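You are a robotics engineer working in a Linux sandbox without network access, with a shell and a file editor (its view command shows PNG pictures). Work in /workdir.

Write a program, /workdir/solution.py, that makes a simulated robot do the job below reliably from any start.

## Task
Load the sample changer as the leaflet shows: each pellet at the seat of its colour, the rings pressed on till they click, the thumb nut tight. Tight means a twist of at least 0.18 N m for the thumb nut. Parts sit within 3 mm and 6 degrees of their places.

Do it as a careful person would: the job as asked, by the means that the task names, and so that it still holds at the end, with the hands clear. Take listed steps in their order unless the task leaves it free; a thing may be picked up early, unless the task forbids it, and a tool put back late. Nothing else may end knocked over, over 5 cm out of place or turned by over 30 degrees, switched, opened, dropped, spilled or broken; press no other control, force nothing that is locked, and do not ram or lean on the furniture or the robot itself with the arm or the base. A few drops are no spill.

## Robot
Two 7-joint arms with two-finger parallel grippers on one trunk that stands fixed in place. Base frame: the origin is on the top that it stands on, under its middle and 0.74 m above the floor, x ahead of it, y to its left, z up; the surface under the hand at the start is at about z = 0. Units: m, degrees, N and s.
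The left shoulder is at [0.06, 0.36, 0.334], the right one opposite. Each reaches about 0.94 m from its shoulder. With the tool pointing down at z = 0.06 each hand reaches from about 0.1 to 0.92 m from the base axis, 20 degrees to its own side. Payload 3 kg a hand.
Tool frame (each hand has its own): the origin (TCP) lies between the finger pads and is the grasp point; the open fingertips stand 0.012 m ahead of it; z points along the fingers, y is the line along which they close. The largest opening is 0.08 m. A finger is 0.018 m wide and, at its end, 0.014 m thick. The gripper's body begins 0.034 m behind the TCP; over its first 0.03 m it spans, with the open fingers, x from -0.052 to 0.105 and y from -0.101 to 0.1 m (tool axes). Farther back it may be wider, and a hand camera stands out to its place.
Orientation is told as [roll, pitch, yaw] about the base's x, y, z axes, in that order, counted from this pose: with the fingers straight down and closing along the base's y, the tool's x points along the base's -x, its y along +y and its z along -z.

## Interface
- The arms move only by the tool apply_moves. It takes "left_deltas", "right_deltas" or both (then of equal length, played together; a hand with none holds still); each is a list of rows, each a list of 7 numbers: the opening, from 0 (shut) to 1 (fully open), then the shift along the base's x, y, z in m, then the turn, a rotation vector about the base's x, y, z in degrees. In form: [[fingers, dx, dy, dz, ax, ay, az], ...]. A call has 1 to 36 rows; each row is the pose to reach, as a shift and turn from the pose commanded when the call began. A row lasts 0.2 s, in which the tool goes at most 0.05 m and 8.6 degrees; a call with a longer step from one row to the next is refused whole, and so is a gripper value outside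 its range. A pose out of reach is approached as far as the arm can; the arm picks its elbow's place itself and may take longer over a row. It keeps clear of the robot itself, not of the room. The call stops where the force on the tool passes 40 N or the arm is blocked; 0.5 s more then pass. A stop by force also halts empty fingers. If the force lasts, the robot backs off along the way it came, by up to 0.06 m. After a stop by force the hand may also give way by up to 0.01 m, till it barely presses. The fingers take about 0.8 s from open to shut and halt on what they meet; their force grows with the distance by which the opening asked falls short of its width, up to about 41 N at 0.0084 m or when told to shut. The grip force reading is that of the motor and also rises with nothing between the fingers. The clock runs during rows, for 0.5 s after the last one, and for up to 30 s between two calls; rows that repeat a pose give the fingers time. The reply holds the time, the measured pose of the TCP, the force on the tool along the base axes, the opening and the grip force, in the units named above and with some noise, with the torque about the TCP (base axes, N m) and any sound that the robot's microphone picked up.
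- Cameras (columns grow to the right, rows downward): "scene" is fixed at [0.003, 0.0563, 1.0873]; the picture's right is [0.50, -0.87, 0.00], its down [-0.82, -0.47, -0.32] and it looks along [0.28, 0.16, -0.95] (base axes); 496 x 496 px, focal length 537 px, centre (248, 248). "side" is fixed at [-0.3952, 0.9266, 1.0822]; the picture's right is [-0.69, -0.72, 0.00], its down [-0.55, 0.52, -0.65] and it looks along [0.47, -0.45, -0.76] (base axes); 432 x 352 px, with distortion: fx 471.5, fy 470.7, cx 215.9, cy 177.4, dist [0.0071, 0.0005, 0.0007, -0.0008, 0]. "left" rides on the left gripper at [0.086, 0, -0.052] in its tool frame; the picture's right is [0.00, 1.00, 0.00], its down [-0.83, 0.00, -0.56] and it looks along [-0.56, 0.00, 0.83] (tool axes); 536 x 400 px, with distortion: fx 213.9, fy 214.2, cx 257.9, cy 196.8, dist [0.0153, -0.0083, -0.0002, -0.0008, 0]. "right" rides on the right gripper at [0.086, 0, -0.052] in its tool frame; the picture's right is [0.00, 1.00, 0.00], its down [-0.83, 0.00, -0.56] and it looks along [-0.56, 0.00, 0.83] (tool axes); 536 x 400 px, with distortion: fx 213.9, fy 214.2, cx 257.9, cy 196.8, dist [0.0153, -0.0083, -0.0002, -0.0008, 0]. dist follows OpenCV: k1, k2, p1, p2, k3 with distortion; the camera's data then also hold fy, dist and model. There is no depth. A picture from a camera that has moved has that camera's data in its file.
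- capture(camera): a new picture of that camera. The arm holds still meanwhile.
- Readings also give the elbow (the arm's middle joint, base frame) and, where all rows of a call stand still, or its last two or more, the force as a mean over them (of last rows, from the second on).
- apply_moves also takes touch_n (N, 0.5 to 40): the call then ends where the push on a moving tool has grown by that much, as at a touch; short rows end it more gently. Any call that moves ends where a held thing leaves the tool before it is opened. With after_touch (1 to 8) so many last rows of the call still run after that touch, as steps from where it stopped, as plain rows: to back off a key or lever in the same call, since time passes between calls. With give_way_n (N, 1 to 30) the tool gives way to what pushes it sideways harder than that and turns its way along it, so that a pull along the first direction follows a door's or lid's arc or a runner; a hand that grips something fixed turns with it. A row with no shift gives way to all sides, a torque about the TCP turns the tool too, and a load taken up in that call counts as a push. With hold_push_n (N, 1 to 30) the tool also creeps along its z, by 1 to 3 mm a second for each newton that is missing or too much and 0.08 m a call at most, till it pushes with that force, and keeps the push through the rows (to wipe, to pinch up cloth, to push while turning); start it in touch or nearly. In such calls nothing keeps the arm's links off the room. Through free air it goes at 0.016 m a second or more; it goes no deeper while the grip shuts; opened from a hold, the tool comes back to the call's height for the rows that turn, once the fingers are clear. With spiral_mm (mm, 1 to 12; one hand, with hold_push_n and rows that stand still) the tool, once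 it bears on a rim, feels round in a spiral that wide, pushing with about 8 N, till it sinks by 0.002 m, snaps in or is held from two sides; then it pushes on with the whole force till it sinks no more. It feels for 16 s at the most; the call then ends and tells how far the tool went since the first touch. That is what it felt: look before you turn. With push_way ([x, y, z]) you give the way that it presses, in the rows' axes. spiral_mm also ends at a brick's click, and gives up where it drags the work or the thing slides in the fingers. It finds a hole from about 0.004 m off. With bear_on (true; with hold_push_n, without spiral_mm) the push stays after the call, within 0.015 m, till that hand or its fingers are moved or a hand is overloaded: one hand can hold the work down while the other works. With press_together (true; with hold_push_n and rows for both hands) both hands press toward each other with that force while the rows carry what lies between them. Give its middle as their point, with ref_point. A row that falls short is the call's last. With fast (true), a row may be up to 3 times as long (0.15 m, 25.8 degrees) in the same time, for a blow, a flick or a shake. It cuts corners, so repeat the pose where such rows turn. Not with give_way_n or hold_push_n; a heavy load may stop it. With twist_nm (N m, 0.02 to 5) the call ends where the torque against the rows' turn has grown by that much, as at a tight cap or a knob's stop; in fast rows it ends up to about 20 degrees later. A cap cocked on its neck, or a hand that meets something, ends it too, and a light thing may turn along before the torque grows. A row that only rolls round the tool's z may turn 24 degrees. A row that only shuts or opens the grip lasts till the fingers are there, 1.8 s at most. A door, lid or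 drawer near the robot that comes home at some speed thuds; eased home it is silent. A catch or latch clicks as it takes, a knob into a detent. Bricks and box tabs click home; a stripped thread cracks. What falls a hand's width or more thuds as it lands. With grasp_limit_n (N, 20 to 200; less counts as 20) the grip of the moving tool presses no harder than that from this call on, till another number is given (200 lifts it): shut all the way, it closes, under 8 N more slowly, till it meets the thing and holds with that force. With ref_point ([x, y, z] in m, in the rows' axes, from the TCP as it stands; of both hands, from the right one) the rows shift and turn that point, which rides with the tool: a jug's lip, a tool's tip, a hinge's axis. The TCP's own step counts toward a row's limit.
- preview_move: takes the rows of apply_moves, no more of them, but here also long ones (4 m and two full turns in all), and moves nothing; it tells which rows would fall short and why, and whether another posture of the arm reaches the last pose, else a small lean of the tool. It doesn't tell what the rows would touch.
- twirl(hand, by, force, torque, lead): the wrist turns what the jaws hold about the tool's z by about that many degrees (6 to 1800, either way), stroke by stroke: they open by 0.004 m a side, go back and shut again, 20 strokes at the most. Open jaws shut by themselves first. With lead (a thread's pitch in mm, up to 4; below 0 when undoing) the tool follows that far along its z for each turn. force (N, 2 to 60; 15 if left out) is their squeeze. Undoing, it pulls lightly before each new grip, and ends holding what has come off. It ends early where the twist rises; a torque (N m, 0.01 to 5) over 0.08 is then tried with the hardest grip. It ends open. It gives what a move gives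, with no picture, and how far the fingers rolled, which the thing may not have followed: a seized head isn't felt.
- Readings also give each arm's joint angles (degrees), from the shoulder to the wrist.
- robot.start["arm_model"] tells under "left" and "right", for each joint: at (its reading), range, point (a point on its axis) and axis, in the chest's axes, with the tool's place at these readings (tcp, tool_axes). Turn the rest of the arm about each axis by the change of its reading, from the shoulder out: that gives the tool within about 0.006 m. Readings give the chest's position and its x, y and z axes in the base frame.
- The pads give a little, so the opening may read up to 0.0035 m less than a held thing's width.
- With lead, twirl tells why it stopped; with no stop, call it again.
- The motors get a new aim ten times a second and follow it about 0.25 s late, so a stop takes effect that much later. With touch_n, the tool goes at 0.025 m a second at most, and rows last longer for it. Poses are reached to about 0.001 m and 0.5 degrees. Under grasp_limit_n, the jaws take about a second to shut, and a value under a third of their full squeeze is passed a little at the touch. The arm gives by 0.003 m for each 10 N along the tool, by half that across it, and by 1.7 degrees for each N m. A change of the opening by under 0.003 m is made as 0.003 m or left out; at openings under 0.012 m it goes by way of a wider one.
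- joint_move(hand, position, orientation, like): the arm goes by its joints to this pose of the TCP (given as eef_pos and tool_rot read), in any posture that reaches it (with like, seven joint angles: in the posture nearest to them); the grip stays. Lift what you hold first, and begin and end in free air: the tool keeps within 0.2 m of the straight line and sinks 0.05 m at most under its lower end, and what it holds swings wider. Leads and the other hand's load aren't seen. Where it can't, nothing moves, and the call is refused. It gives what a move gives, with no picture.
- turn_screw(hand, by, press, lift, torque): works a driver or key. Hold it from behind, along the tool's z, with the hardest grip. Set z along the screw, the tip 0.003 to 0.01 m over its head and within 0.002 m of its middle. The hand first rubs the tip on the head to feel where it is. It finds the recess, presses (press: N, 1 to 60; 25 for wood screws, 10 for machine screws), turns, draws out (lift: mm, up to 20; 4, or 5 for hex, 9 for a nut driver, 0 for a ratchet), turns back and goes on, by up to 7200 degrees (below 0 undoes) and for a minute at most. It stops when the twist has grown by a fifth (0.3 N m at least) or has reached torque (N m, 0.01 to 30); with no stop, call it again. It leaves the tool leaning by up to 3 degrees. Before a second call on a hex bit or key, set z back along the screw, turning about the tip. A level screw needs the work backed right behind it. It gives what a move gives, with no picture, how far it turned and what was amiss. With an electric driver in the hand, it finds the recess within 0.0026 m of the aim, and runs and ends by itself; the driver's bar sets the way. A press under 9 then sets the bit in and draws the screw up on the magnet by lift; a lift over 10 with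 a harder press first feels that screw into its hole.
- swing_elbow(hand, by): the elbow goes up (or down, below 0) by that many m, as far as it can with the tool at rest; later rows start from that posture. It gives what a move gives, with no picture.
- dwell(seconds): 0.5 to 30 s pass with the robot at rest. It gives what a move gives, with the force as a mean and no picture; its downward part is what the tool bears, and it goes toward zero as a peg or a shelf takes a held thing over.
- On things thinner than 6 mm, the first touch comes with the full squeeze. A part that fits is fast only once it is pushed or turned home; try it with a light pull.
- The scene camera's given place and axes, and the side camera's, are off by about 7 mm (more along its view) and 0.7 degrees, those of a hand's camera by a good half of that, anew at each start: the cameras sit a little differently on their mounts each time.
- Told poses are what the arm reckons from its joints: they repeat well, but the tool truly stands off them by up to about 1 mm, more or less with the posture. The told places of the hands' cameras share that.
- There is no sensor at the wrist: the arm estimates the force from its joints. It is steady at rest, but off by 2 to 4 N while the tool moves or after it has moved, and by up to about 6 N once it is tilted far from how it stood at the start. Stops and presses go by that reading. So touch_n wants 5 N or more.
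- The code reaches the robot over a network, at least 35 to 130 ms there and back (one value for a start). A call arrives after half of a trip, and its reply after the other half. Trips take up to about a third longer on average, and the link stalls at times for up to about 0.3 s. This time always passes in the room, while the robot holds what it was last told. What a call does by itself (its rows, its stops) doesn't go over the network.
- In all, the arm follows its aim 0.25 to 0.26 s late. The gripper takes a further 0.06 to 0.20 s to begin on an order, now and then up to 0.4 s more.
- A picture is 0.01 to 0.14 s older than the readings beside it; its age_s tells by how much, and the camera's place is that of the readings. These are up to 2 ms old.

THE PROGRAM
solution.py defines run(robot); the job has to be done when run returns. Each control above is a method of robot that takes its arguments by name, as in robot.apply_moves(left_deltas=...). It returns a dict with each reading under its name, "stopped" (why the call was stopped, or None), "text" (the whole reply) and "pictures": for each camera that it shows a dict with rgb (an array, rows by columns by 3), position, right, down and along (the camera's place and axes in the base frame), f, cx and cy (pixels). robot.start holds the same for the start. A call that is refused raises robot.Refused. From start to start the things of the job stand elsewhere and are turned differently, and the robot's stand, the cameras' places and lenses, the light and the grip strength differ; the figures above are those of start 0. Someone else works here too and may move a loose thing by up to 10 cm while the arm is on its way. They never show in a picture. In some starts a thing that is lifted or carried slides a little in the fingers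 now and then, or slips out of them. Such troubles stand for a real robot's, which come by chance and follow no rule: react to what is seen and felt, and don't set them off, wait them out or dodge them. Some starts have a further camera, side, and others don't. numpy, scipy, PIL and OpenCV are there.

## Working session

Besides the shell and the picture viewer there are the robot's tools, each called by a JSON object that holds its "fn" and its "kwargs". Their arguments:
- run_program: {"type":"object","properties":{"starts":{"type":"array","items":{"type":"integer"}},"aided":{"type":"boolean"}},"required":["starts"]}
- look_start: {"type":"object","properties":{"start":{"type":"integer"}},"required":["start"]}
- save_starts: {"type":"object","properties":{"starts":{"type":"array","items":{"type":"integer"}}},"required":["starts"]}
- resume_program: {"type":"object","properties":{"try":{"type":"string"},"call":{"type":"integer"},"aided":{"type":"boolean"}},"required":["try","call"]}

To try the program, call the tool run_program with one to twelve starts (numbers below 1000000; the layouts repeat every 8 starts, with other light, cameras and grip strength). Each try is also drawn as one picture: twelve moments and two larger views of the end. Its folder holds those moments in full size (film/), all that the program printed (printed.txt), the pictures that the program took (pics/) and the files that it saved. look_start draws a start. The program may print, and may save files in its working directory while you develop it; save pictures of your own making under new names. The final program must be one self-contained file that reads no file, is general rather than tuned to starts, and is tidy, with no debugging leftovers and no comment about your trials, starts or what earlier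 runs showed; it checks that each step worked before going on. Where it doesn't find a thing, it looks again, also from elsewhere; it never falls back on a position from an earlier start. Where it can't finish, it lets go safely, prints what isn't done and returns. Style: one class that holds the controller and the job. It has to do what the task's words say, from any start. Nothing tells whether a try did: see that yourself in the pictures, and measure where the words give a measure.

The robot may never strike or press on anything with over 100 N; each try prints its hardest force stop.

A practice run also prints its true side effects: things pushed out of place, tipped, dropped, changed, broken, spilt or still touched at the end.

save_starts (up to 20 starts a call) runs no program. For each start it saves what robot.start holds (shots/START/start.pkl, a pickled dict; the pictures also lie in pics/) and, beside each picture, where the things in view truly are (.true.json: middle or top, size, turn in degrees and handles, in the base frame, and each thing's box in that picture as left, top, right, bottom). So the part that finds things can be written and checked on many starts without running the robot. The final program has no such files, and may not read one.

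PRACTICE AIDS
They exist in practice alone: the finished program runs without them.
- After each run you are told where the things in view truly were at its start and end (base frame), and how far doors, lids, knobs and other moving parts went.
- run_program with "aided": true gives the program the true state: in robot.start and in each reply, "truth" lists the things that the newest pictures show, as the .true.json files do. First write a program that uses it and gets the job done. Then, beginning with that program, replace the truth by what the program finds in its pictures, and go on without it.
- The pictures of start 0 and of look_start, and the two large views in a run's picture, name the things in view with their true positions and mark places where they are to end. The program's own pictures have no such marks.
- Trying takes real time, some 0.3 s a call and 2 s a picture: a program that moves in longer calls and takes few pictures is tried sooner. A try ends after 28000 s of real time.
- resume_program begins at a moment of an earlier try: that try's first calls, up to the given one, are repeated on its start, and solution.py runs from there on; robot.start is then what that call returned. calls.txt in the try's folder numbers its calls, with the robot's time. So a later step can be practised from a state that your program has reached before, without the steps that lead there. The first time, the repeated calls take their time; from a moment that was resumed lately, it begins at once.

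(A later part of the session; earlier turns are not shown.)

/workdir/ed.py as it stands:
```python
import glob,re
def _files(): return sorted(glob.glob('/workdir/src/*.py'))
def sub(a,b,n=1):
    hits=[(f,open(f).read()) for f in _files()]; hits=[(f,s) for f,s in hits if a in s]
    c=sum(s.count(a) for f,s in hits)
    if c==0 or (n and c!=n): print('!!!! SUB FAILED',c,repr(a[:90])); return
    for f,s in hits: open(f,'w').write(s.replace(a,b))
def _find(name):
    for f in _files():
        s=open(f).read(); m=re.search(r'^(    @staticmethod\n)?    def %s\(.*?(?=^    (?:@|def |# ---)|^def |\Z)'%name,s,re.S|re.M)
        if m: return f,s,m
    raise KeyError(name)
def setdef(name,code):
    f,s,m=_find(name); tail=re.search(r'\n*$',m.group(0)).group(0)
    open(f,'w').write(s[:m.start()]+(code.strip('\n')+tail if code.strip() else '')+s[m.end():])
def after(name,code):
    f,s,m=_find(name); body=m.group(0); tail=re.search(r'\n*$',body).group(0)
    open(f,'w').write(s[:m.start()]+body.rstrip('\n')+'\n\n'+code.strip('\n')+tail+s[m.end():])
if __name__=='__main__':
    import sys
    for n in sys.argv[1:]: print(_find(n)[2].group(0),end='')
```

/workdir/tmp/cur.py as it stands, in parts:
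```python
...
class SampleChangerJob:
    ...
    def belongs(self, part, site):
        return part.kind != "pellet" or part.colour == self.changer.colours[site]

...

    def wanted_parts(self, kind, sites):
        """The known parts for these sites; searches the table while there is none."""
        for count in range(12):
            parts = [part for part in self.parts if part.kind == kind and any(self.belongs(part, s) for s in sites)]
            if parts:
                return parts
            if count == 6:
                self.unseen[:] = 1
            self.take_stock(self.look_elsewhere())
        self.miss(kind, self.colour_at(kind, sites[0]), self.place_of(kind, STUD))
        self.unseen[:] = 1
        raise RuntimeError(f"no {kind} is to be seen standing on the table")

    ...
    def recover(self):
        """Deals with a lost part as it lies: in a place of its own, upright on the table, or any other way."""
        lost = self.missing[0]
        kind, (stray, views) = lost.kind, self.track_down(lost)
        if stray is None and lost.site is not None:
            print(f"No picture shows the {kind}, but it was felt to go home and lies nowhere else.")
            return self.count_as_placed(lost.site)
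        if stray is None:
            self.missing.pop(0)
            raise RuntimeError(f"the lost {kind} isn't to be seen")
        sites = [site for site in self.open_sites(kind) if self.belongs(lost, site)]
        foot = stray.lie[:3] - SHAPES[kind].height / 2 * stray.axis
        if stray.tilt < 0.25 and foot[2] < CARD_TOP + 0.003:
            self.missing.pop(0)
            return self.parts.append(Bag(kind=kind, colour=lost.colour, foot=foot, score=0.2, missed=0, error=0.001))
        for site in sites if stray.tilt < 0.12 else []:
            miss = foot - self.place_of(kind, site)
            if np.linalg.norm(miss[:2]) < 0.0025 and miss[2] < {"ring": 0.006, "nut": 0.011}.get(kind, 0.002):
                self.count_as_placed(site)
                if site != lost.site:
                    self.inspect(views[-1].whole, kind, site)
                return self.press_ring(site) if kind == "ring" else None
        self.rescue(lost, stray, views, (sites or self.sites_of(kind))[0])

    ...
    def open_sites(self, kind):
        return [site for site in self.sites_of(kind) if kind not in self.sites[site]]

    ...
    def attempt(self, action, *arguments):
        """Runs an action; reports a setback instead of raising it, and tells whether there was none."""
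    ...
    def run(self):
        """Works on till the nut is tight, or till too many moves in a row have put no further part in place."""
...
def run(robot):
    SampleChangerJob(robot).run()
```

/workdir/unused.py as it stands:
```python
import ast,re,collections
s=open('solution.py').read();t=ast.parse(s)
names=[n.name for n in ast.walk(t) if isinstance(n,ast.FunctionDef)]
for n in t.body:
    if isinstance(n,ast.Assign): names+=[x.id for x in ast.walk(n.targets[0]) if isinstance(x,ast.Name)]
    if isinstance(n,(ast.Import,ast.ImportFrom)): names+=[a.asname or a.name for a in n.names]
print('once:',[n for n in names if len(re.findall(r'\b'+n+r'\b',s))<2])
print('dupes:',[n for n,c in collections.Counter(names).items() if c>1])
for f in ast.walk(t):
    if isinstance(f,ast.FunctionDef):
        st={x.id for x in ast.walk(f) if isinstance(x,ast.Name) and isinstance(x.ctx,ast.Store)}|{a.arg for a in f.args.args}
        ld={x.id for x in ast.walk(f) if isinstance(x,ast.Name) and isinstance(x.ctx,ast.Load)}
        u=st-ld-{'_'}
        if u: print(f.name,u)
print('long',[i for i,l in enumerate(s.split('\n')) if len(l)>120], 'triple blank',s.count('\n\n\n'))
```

```bash
cd /workdir && cat > e31.py <<'E'
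from ed import *
sub('''        if stray is None and lost.site is not None:
''','''        sites = [site for site in self.open_sites(kind) if self.belongs(lost, site)]
        if stray is None and lost.site is not None and len(self.parts_for(kind, sites)) < len(sites):
''')
sub('''            raise RuntimeError(f"the lost {kind} isn't to be seen")
        sites = [site for site in self.open_sites(kind) if self.belongs(lost, site)]
''','''            raise RuntimeError(f"the lost {kind} isn't to be seen")
''')
sub('''    def wanted_parts(self, kind, sites):
''','''    def parts_for(self, kind, sites):
        return [part for part in self.parts if part.kind == kind and any(self.belongs(part, site) for site in sites)]

    def wanted_parts(self, kind, sites):
''')
sub('''            parts = [part for part in self.parts if part.kind == kind and any(self.belongs(part, s) for s in sites)]
''','''            parts = self.parts_for(kind, sites)
''')
E
python e31.py; cat build.py; sed -n 80,120p devtail.py; python ed.py recover wanted_parts
```

```text
import sys,os
ORDER=['a_head','a_const','a_init','b_kin','c_view','d_find','d_stray','e_plan','f_move','g_job']
def source(): return ''.join(open(f'/workdir/src/{n}.py').read() for n in ORDER if os.path.exists(f'/workdir/src/{n}.py'))
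if __name__=='__main__':
    s=source()
    if sys.argv[1:2]==['dev']:
        s+='\nRESUME=%r\n'%(os.path.abspath(sys.argv[2]) if len(sys.argv)>2 else None)+open('/workdir/devtail.py').read()
        for f in sys.argv[3:]: s+=open(f).read()
    compile(s,'solution.py','exec')
    open('/workdir/solution.py','w').write(s)
        _w('state', self.robot.n)
    return _choose(self, *a)
SampleChangerJob.choose = _saving
_spot = SampleChangerJob.spot_changer
def _quiet(self, *a, **k):
    f, _LOG[0] = _LOG[0], None
    try: return _spot(self, *a, **k)
    finally: _LOG[0] = f
SampleChangerJob.spot_changer = _quiet
def run(robot):
    _LOG[0] = open('log.txt', 'w'); t = _tm.time()
    rec = _Rec(robot)
    try:
        if RESUME:
            job = SampleChangerJob.__new__(SampleChangerJob); job.missing = []; job.forgotten = []; job.disturbed = False; job.hemmed = None; job.slid = np.zeros(3); vars(job).update(_pk.load(open(RESUME, 'rb'))); job.robot = rec
            job.survey = lambda: None
        else:
            job = SampleChangerJob(rec)
        globals().get('mischief', SampleChangerJob.run)(job)
    except BaseException:
        _w(_tb.format_exc()); print(_tb.format_exc()[-600:])
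    print('calls', rec.n, 'real %.0f cpu %.0f' % (_tm.time() - t, _tm.process_time()))
    def recover(self):
        """Deals with a lost part as it lies: in a place of its own, upright on the table, or any other way."""
        lost = self.missing[0]
        kind, (stray, views) = lost.kind, self.track_down(lost)
        sites = [site for site in self.open_sites(kind) if self.belongs(lost, site)]
        if stray is None and lost.site is not None and len(self.parts_for(kind, sites)) < len(sites):
            print(f"No picture shows the {kind}, but it was felt to go home and lies nowhere else.")
            return self.count_as_placed(lost.site)
        if stray is None:
            self.missing.pop(0)
            raise RuntimeError(f"the lost {kind} isn't to be seen")
        foot = stray.lie[:3] - SHAPES[kind].height / 2 * stray.axis
        if stray.tilt < 0.25 and foot[2] < CARD_TOP + 0.003:
            self.missing.pop(0)
            return self.parts.append(Bag(kind=kind, colour=lost.colour, foot=foot, score=0.2, missed=0, error=0.001))
        for site in sites if stray.tilt < 0.12 else []:
            miss = foot - self.place_of(kind, site)
            if np.linalg.norm(miss[:2]) < 0.0025 and miss[2] < {"ring": 0.006, "nut": 0.011}.get(kind, 0.002):
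                self.count_as_placed(site)
                if site != lost.site:
                    self.inspect(views[-1].whole, kind, site)
                return self.press_ring(site) if kind == "ring" else None
        self.rescue(lost, stray, views, (sites or self.sites_of(kind))[0])

    def wanted_parts(self, kind, sites):
        """The known parts for these sites; searches the table while there is none."""
        for count in range(12):
            parts = self.parts_for(kind, sites)
            if parts:
                return parts
            if count == 6:
                self.unseen[:] = 1
            self.take_stock(self.look_elsewhere())
        self.miss(kind, self.colour_at(kind, sites[0]), self.place_of(kind, STUD))
        self.unseen[:] = 1
        raise RuntimeError(f"no {kind} is to be seen standing on the table")
```

```bash
cd /workdir && sed -i "s/if len(sys.argv)>2 else None/if len(sys.argv)>2 and sys.argv[2]!='-' else None/" build.py && cat > tmp/x_nocup.py <<'E'

def mischief(job):
    job.attempt(job.survey)
    if job.dazzle['right'] < 0.2:
        job.sites[2].append('cup'); print('pretending a cup in seat 2')
    print('dazzle', job.dazzle)
    job.run()
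E
python build.py dev - tmp/x_nocup.py
```

```text
(no output)
```

{"fn": "run_program", "kwargs": {"starts": [1006,300]}}

```text
start 1006: the program ran to its end; ended at 1483 s after 793 calls; force stops 0; side effects: none; picture: runs/042_start1006/film.png
truly, at the start (base frame, m): sample changer middle [0.296, 0.249, 0.046], turned -131.0 degrees; sample cup middle [0.464, 0.345, 0.01], turned -169.0 degrees; blue pellet middle [0.533, 0.243, 0.012], turned -135.0 degrees; sample cup middle [0.388, 0.384, 0.01], turned -155.0 degrees; red pellet middle [0.647, 0.37, 0.012], turned -135.0 degrees; sample cup middle [0.315, 0.51, 0.01], turned -135.0 degrees; green pellet middle [0.487, 0.208, 0.012], turned -135.0 degrees; sample cup middle [0.409, 0.556, 0.01], turned -150.0 degrees; yellow pellet middle [0.613, 0.324, 0.012], turned -135.0 degrees; sample cup middle [0.503, 0.668, 0.01], turned -112.0 degrees; purple pellet middle [0.567, 0.289, 0.012], turned -135.0 degrees; white spacer middle [0.214, 0.13, 0.017], turned -130.0 degrees; dust cover middle [0.238, -0.098, 0.009], turned -111.0 degrees; snap ring middle [0.182, 0.334, 0.008], turned 119.0 degrees; snap ring middle [0.113, 0.196, 0.008], turned 161.0 degrees; snap ring middle [0.123, 0.099, 0.008], turned 165.0 degrees
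truly, at the end (base frame, m): sample changer middle [0.302, 0.246, 0.046], turned -129.0 degrees; sample cup middle [0.324, 0.302, 0.04], turned -9.0 degrees; blue pellet middle [0.255, 0.284, 0.052], turned -90.0 degrees; sample cup middle [0.317, 0.187, 0.04], turned 163.0 degrees; red pellet middle [0.251, 0.213, 0.052], turned 145.0 degrees; sample cup middle [0.362, 0.242, 0.04], turned 169.0 degrees; green pellet middle [0.316, 0.187, 0.052], turned 24.0 degrees; sample cup middle [0.255, 0.284, 0.04], turned -24.0 degrees; yellow pellet middle [0.362, 0.242, 0.052], turned -116.0 degrees; sample cup middle [0.251, 0.213, 0.04], turned -76.0 degrees; purple pellet middle [0.324, 0.302, 0.052], turned 46.0 degrees; white spacer middle [0.302, 0.246, 0.047], turned -134.0 degrees; dust cover middle [0.302, 0.245, 0.073], turned 21.0 degrees; snap ring middle [0.324, 0.302, 0.052], turned -126.0 degrees; snap ring middle [0.251, 0.213, 0.052], turned 172.0 degrees; snap ring middle [0.255, 0.284, 0.052], turned 99.0 degrees
dazzle {'scene': np.float32(0.0), 'right': np.float32(0.6911458), 'left': np.float32(0.0), 'side': np.float32(0.0011372317)}
Setback: the cup slipped out of the fingers.
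Setback: the cup slipped out of the fingers.
Setback: the cup slipped out of the fingers.
Setback: the changer isn't back in its place.
Setback: the spacer isn't where it was seen.
The sample changer is loaded and the thumb nut is tight.
calls 793 real 1345 cpu 261

start 300: the program ran to its end; ended at 1602 s after 747 calls; force stops 0; side effects: none; picture: runs/042_start300/film.png
truly, at the start (base frame, m): sample changer middle [0.348, 0.238, 0.046], turned -139.0 degrees; sample cup middle [0.324, 0.447, 0.01], turned -103.0 degrees; blue pellet middle [0.55, 0.386, 0.012], turned -129.0 degrees; sample cup middle [0.435, 0.411, 0.01], turned -136.0 degrees; red pellet middle [0.652, 0.523, 0.012], turned -129.0 degrees; sample cup middle [0.418, 0.55, 0.01], turned -113.0 degrees; green pellet middle [0.508, 0.346, 0.012], turned -129.0 degrees; sample cup middle [0.5, 0.589, 0.01], turned -120.0 degrees; yellow pellet middle [0.622, 0.474, 0.012], turned -129.0 degrees; sample cup middle [0.604, 0.604, 0.01], turned -123.0 degrees; purple pellet middle [0.58, 0.435, 0.012], turned -129.0 degrees; white spacer middle [0.264, 0.087, 0.017], turned -128.0 degrees; dust cover middle [0.18, -0.031, 0.009], turned -138.0 degrees; snap ring middle [0.134, 0.221, 0.008], turned 154.0 degrees; snap ring middle [0.228, 0.156, 0.008], turned 127.0 degrees; snap ring middle [0.042, 0.201, 0.008], turned 149.0 degrees
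truly, at the end (base frame, m): sample changer middle [0.348, 0.239, 0.046], turned -139.0 degrees; sample cup middle [0.292, 0.215, 0.04], turned -122.0 degrees; blue pellet middle [0.309, 0.285, 0.052], turned -2.0 degrees; sample cup middle [0.353, 0.178, 0.04], turned -178.0 degrees; red pellet middle [0.292, 0.215, 0.052], turned -45.0 degrees; sample cup middle [0.309, 0.285, 0.04], turned 18.0 degrees; green pellet middle [0.353, 0.178, 0.052], turned -167.0 degrees; sample cup middle [0.38, 0.291, 0.04], turned -136.0 degrees; yellow pellet middle [0.408, 0.225, 0.052], turned -125.0 degrees; sample cup middle [0.408, 0.225, 0.04], turned 159.0 degrees; purple pellet middle [0.38, 0.292, 0.052], turned -101.0 degrees; white spacer middle [0.349, 0.239, 0.047], turned -128.0 degrees; dust cover middle [0.349, 0.239, 0.073], turned -143.0 degrees; snap ring middle [0.408, 0.225, 0.052], turned 76.0 degrees; snap ring middle [0.353, 0.178, 0.052], turned 128.0 degrees; snap ring middle [0.309, 0.285, 0.052], turned 166.0 degrees
pretending a cup in seat 2
dazzle {'scene': np.float32(0.0), 'right': np.float32(2.5163463e-06), 'left': np.float32(0.0019303026), 'side': np.float32(0.0)}
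Setback: the pellet meets nothing where it should rest.
Setback: the lost cup isn't to be seen.
Setback: the nut isn't where it was seen.
The sample changer is loaded and the thumb nut is tight.
calls 747 real 1485 cpu 372
```

```bash
cd /workdir && grep -n "^!\|find_stray\|^> rescue" runs/042_start1006/log.txt | cut -c1-220; for n in $(grep -n "^! .*slipped" runs/042_start1006/log.txt | cut -d: -f1); do sed -n "$((n-5)),$((n))p" runs/042_start1006/log.txt | cut -c1-230; echo; done | head -60; grep -c "snap" runs/042_start1006/log.txt; grep twirl runs/042_start1006/log.txt | tail -2 | cut -c1-420
```

```text
155:! take the cup slipped out of the fingers
167: = find_stray ((view94, view98), cup) -> {kind=cup lie=[ 0.5147  0.664   0.0108  0.0291 -0.0992  0.0029] axis=[-0.099  -0.0292  0.9947] tilt=0.1034 base=-0.0012 score=0.8853} cpu0.7
184:! take the cup slipped out of the fingers
196: = find_stray ((view112, view116), cup) -> {kind=cup lie=[ 0.5179  0.6566  0.0105 -0.0732  0.0266  0.0026] axis=[0.0265 0.0732 0.997 ] tilt=0.07789 base=-0.001056 score=0.8967} cpu0.8
255:! place the cup slipped out of the fingers
269: = find_stray ((view160, view165), cup) -> {kind=cup lie=[ 0.46    0.5003  0.0106  0.0517 -0.0104  0.03  ] axis=[-0.0096 -0.0519  0.9986] tilt=0.05276 base=-0.0004739 score=0.945} cpu0.6
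813:! slide_back the changer isn't back in its place
878:! take the spacer isn't where it was seen
 = fit_part ((view88), cup) -> ([ 0.5029  0.6674 -0.0003], 0.5202) cpu0.0
 = fit_part ((view88), cup) -> ([ 0.5064  0.6658 -0.0003], 0.1745) cpu0.0
 = fit_part ((view88), cup) -> ([ 0.5075  0.6681 -0.0002], 0.1896) cpu0.0
   #89 t162 r0.6 apply l n1 g0.00 d[0. 0. 0.]  -> [502.8 667.5  17.8] [   0.2    0.1 -110. ] F[ 0.1 -0.9  0.7] w0.0392  
   #90 t164 r0.9 apply l n4 g0.00 d[ 0.2  0.1 55.5]  -> [502.6 667.4  73.3] [   0.2    0.1 -110. ] F[ 1.  -1.1  0.6] w0.0000 STOP stopped in row 4 (left hand): the held thing left the tool; the commanded pose is now the measured o
! take the cup slipped out of the fingers

 = fit_part ((view106), cup) -> ([ 0.5138  0.663  -0.0001], 0.6203) cpu0.0
 = fit_part ((view106), cup) -> ([0.5181 0.6625 0.0002], 0.2082) cpu0.0
 = fit_part ((view106), cup) -> ([0.5147 0.6596 0.0003], 0.1471) cpu0.0
   #107 t197 r0.7 apply l n1 g0.00 d[0. 0. 0.]  -> [513.1 662.9  18.9] [-0.2 -0.1 11.4] F[-0.9 -0.1 -0.3] w0.0389  
   #108 t198 r0.8 apply l n4 g0.00 d[-0.   0.1 54.9]  -> [513.  663.2  73.5] [-0.2 -0.1 11.4] F[0.6 0.9 0. ] w0.0000 STOP stopped in row 4 (left hand): the held thing left the tool; the commanded pose is now the measured one {'sto
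! take the cup slipped out of the fingers

 = fit_part ((view153), cup) -> ([0.406  0.5603 0.    ], 0.1614) cpu0.0
   #154 t277 r0.8 apply l n1 g0.00 d[0. 0. 0.]  -> [408.6 556.3  18.7] [  -0.1    0.  -124.6] F[ 0.3 -0.4  0.4] w0.0392  
   #155 t278 r1.0 apply l n4 g0.00 d[-0.  -0.1 54.7]  -> [408.2 556.2  72.7] [  -0.1   -0.1 -124.6] F[ 1.2 -0.2 -1.5] w0.0392  
> place (left)
   #156 t280 r1.2 joint l dq[  7   7 -17  -1 -10  -6   4]  -> [437.3 491.9 108.6] [   3.7   -1.1 -129.5] F[-0.6  0.5  0.9] w0.0000 STOP stopped (left hand): the held thing left the tool; the commanded pose is now the measured one 
! place the cup slipped out of the fingers

5
   #784 t1457 r30.2 twirl l  {'by': 120, 'force': 15, 'torque': 0.3, 'lead': 1.25} -> [301.4 245.4  98.5] [ 0.  -0.4 -6.9] F[ 0.3  0.1 -0.7] w0.0451 STOP the twist at the wrist rose to the torque asked for {'fingers rolled': 88.0, 'strokes': 3}
   #785 t1472 r18.4 twirl l  {'by': 30, 'force': 15, 'torque': 0.3, 'lead': 1.25} -> [301.6 245.2  98.6] [  0.   -0.2 -37.2] F[-0.3 -0.2 -0.6] w0.0448 STOP the twist at the wrist rose to the torque asked for {'fingers rolled': 19.0, 'strokes': 2}
```

```bash
cd /workdir && python build.py && python unused.py && cp solution.py tmp/final_v3.py && diff tmp/final_v2.py solution.py
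```

```text
once: ['__init__']
dupes: ['run', 'advance', 'image_of']
rolled {'self'}
seat_centres {'self'}
holds_for {'self'}
long [] triple blank 2
101c101
< COVER_RADIUS, CARD_TOP = 0.088, 0.006
---
> COVER_RADIUS, CUP_RECESS, CARD_TOP = 0.088, 0.01345, 0.006
111a112,113
> # A hand is the second choice by this much if its camera's pictures are all blown out.
> DAZZLE_COST = 7
121c123
<         self.gains = {}
---
>         self.gains, self.dazzle = {}, {}
293a296
>         self.dazzle[name] = 0.7 * self.dazzle.get(name, 0.0) + 0.3 * view.glare.mean()
728c731,732
<         return self.in_sight(view, self.cells) * ((0.005 - self.grain(view, self.cells)) / 0.003).clip(0, 0.9)
---
>         sharp = ((0.005 - self.grain(view, self.cells)) / 0.003).clip(0, 0.9)
>         return self.in_sight(view, self.cells) * sharp * (1 - self.dazzle[view.name]) ** 2
972c976,981
<         """A cup that mirrors the table has faint edges; so it counts whether one shows as a lone grey patch."""
---
>         """A cup that mirrors the table has faint edges; so it counts whether one shows as a lone grey patch.
> 
>         It counts against a cup if a recess shows where its plain underside would face the camera.
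>         """
>         if kind != "cup":
>             return 0.0
976c985,991
<         return (0.35 * max(inner - 3 * outer, 0) - 0.15 * (self.past_plate(kind, lie)[1] > 0)) * (kind == "cup")
---
>         turn, sight = Rotation.from_rotvec(lie[3:]).as_matrix(), view.pos - lie[:3]
>         points, directions = (each @ turn.T for each in self.circle(CUP_RECESS, -SHAPES[kind].height / 2))
>         shifts = self.grid((0, 0), 2, 1, 0).reshape(-1, 1, 3)[..., :2]
>         recess = self.agreement(view, lie[:3] + points, directions, shifts).max()
>         recess *= sight @ turn[:, 2] < -0.4 * np.linalg.norm(sight)
>         return (0.35 * max(inner - 3 * outer, 0) - 0.6 * max(recess - 0.2, 0)
>                 - 0.15 * (self.past_plate(kind, lie)[1] > 0))
987a1003,1008
>     def is_placed(self, kind, middle):
>         """Whether a part of a kind that has its middle here is one of those that are known to be in their places."""
>         height = SHAPES[kind].height
>         return any(np.linalg.norm(middle[:3] - self.place_of(kind, site) - height / 2 * UP) < 0.7 * height
>                    for site in self.sites_of(kind) if kind in self.sites[site])
> 
1041c1062
<         """A stray part as it fits some views best near a lie; it scores less where nothing would bear it."""
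---
>         """A stray part as it fits some views best near a lie; it scores less where it can't be."""
1055c1076
<         bonus = np.mean([self.cup_bonus(view, kind, lie) for view in views])
---
>         bonus = np.mean([self.cup_bonus(view, kind, lie) for view in views]) - self.is_placed(kind, lie)
1547c1568,1569
<             return (ways.cost + 0.5 * self.distances(ways.top, arm.q[None])[:, 0]).min(initial=np.inf)
---
>             costs = ways.cost + 0.5 * self.distances(ways.top, arm.q[None])[:, 0]
>             return costs.min(initial=np.inf) + DAZZLE_COST * self.dazzle[arm.name]
1675a1698,1700
>     def parts_for(self, kind, sites):
>         return [part for part in self.parts if part.kind == kind and any(self.belongs(part, site) for site in sites)]
> 
1679c1704
<             parts = [part for part in self.parts if part.kind == kind and any(self.belongs(part, s) for s in sites)]
---
>             parts = self.parts_for(kind, sites)
1714a1740
>         costs = costs + [[DAZZLE_COST * self.dazzle[arm.name]] for arm in arms]
1894a1921,1925
>         if arm.pos[2] < pos[2] - 0.003 and self.sites[held.site]:
>             self.doubt(self.sites[held.site][-1], held.site)
>             held.tries = 3
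>             self.reach(arm, np.r_[arm.pos[:2], top[2]], step=0.01)
>             raise RuntimeError(f"the {held.kind} meets nothing where it should rest")
1950c1981,1982
<         arm = min(self.arms.values(), key=lambda arm: ways[arm.name].cost.min(initial=np.inf) + 8 * arm.pos[2])
---
>         arm = min(self.arms.values(), key=lambda arm: ways[arm.name].cost.min(initial=np.inf) + 8 * arm.pos[2]
>                   + DAZZLE_COST * self.dazzle[arm.name])
1995a2028,2032
>         self.doubt(kind, site)
>         raise RuntimeError(f"the {kind} doesn't show in its place")
> 
>     def doubt(self, kind, site):
>         """Counts a part that was put in place as lost, till it is found there or elsewhere."""
1998d2034
<         raise RuntimeError(f"the {kind} doesn't show in its place")
2032c2068,2069
<         if stray is None and lost.site is not None:
---
>         sites = [site for site in self.open_sites(kind) if self.belongs(lost, site)]
>         if stray is None and lost.site is not None and len(self.parts_for(kind, sites)) < len(sites):
2038d2074
<         sites = [site for site in self.open_sites(kind) if self.belongs(lost, site)]
2089a2126,2127
>         if self.is_placed(kind, lost.place):
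>             raise RuntimeError(f"what was taken for the stray {kind} is one that is in its place")
```

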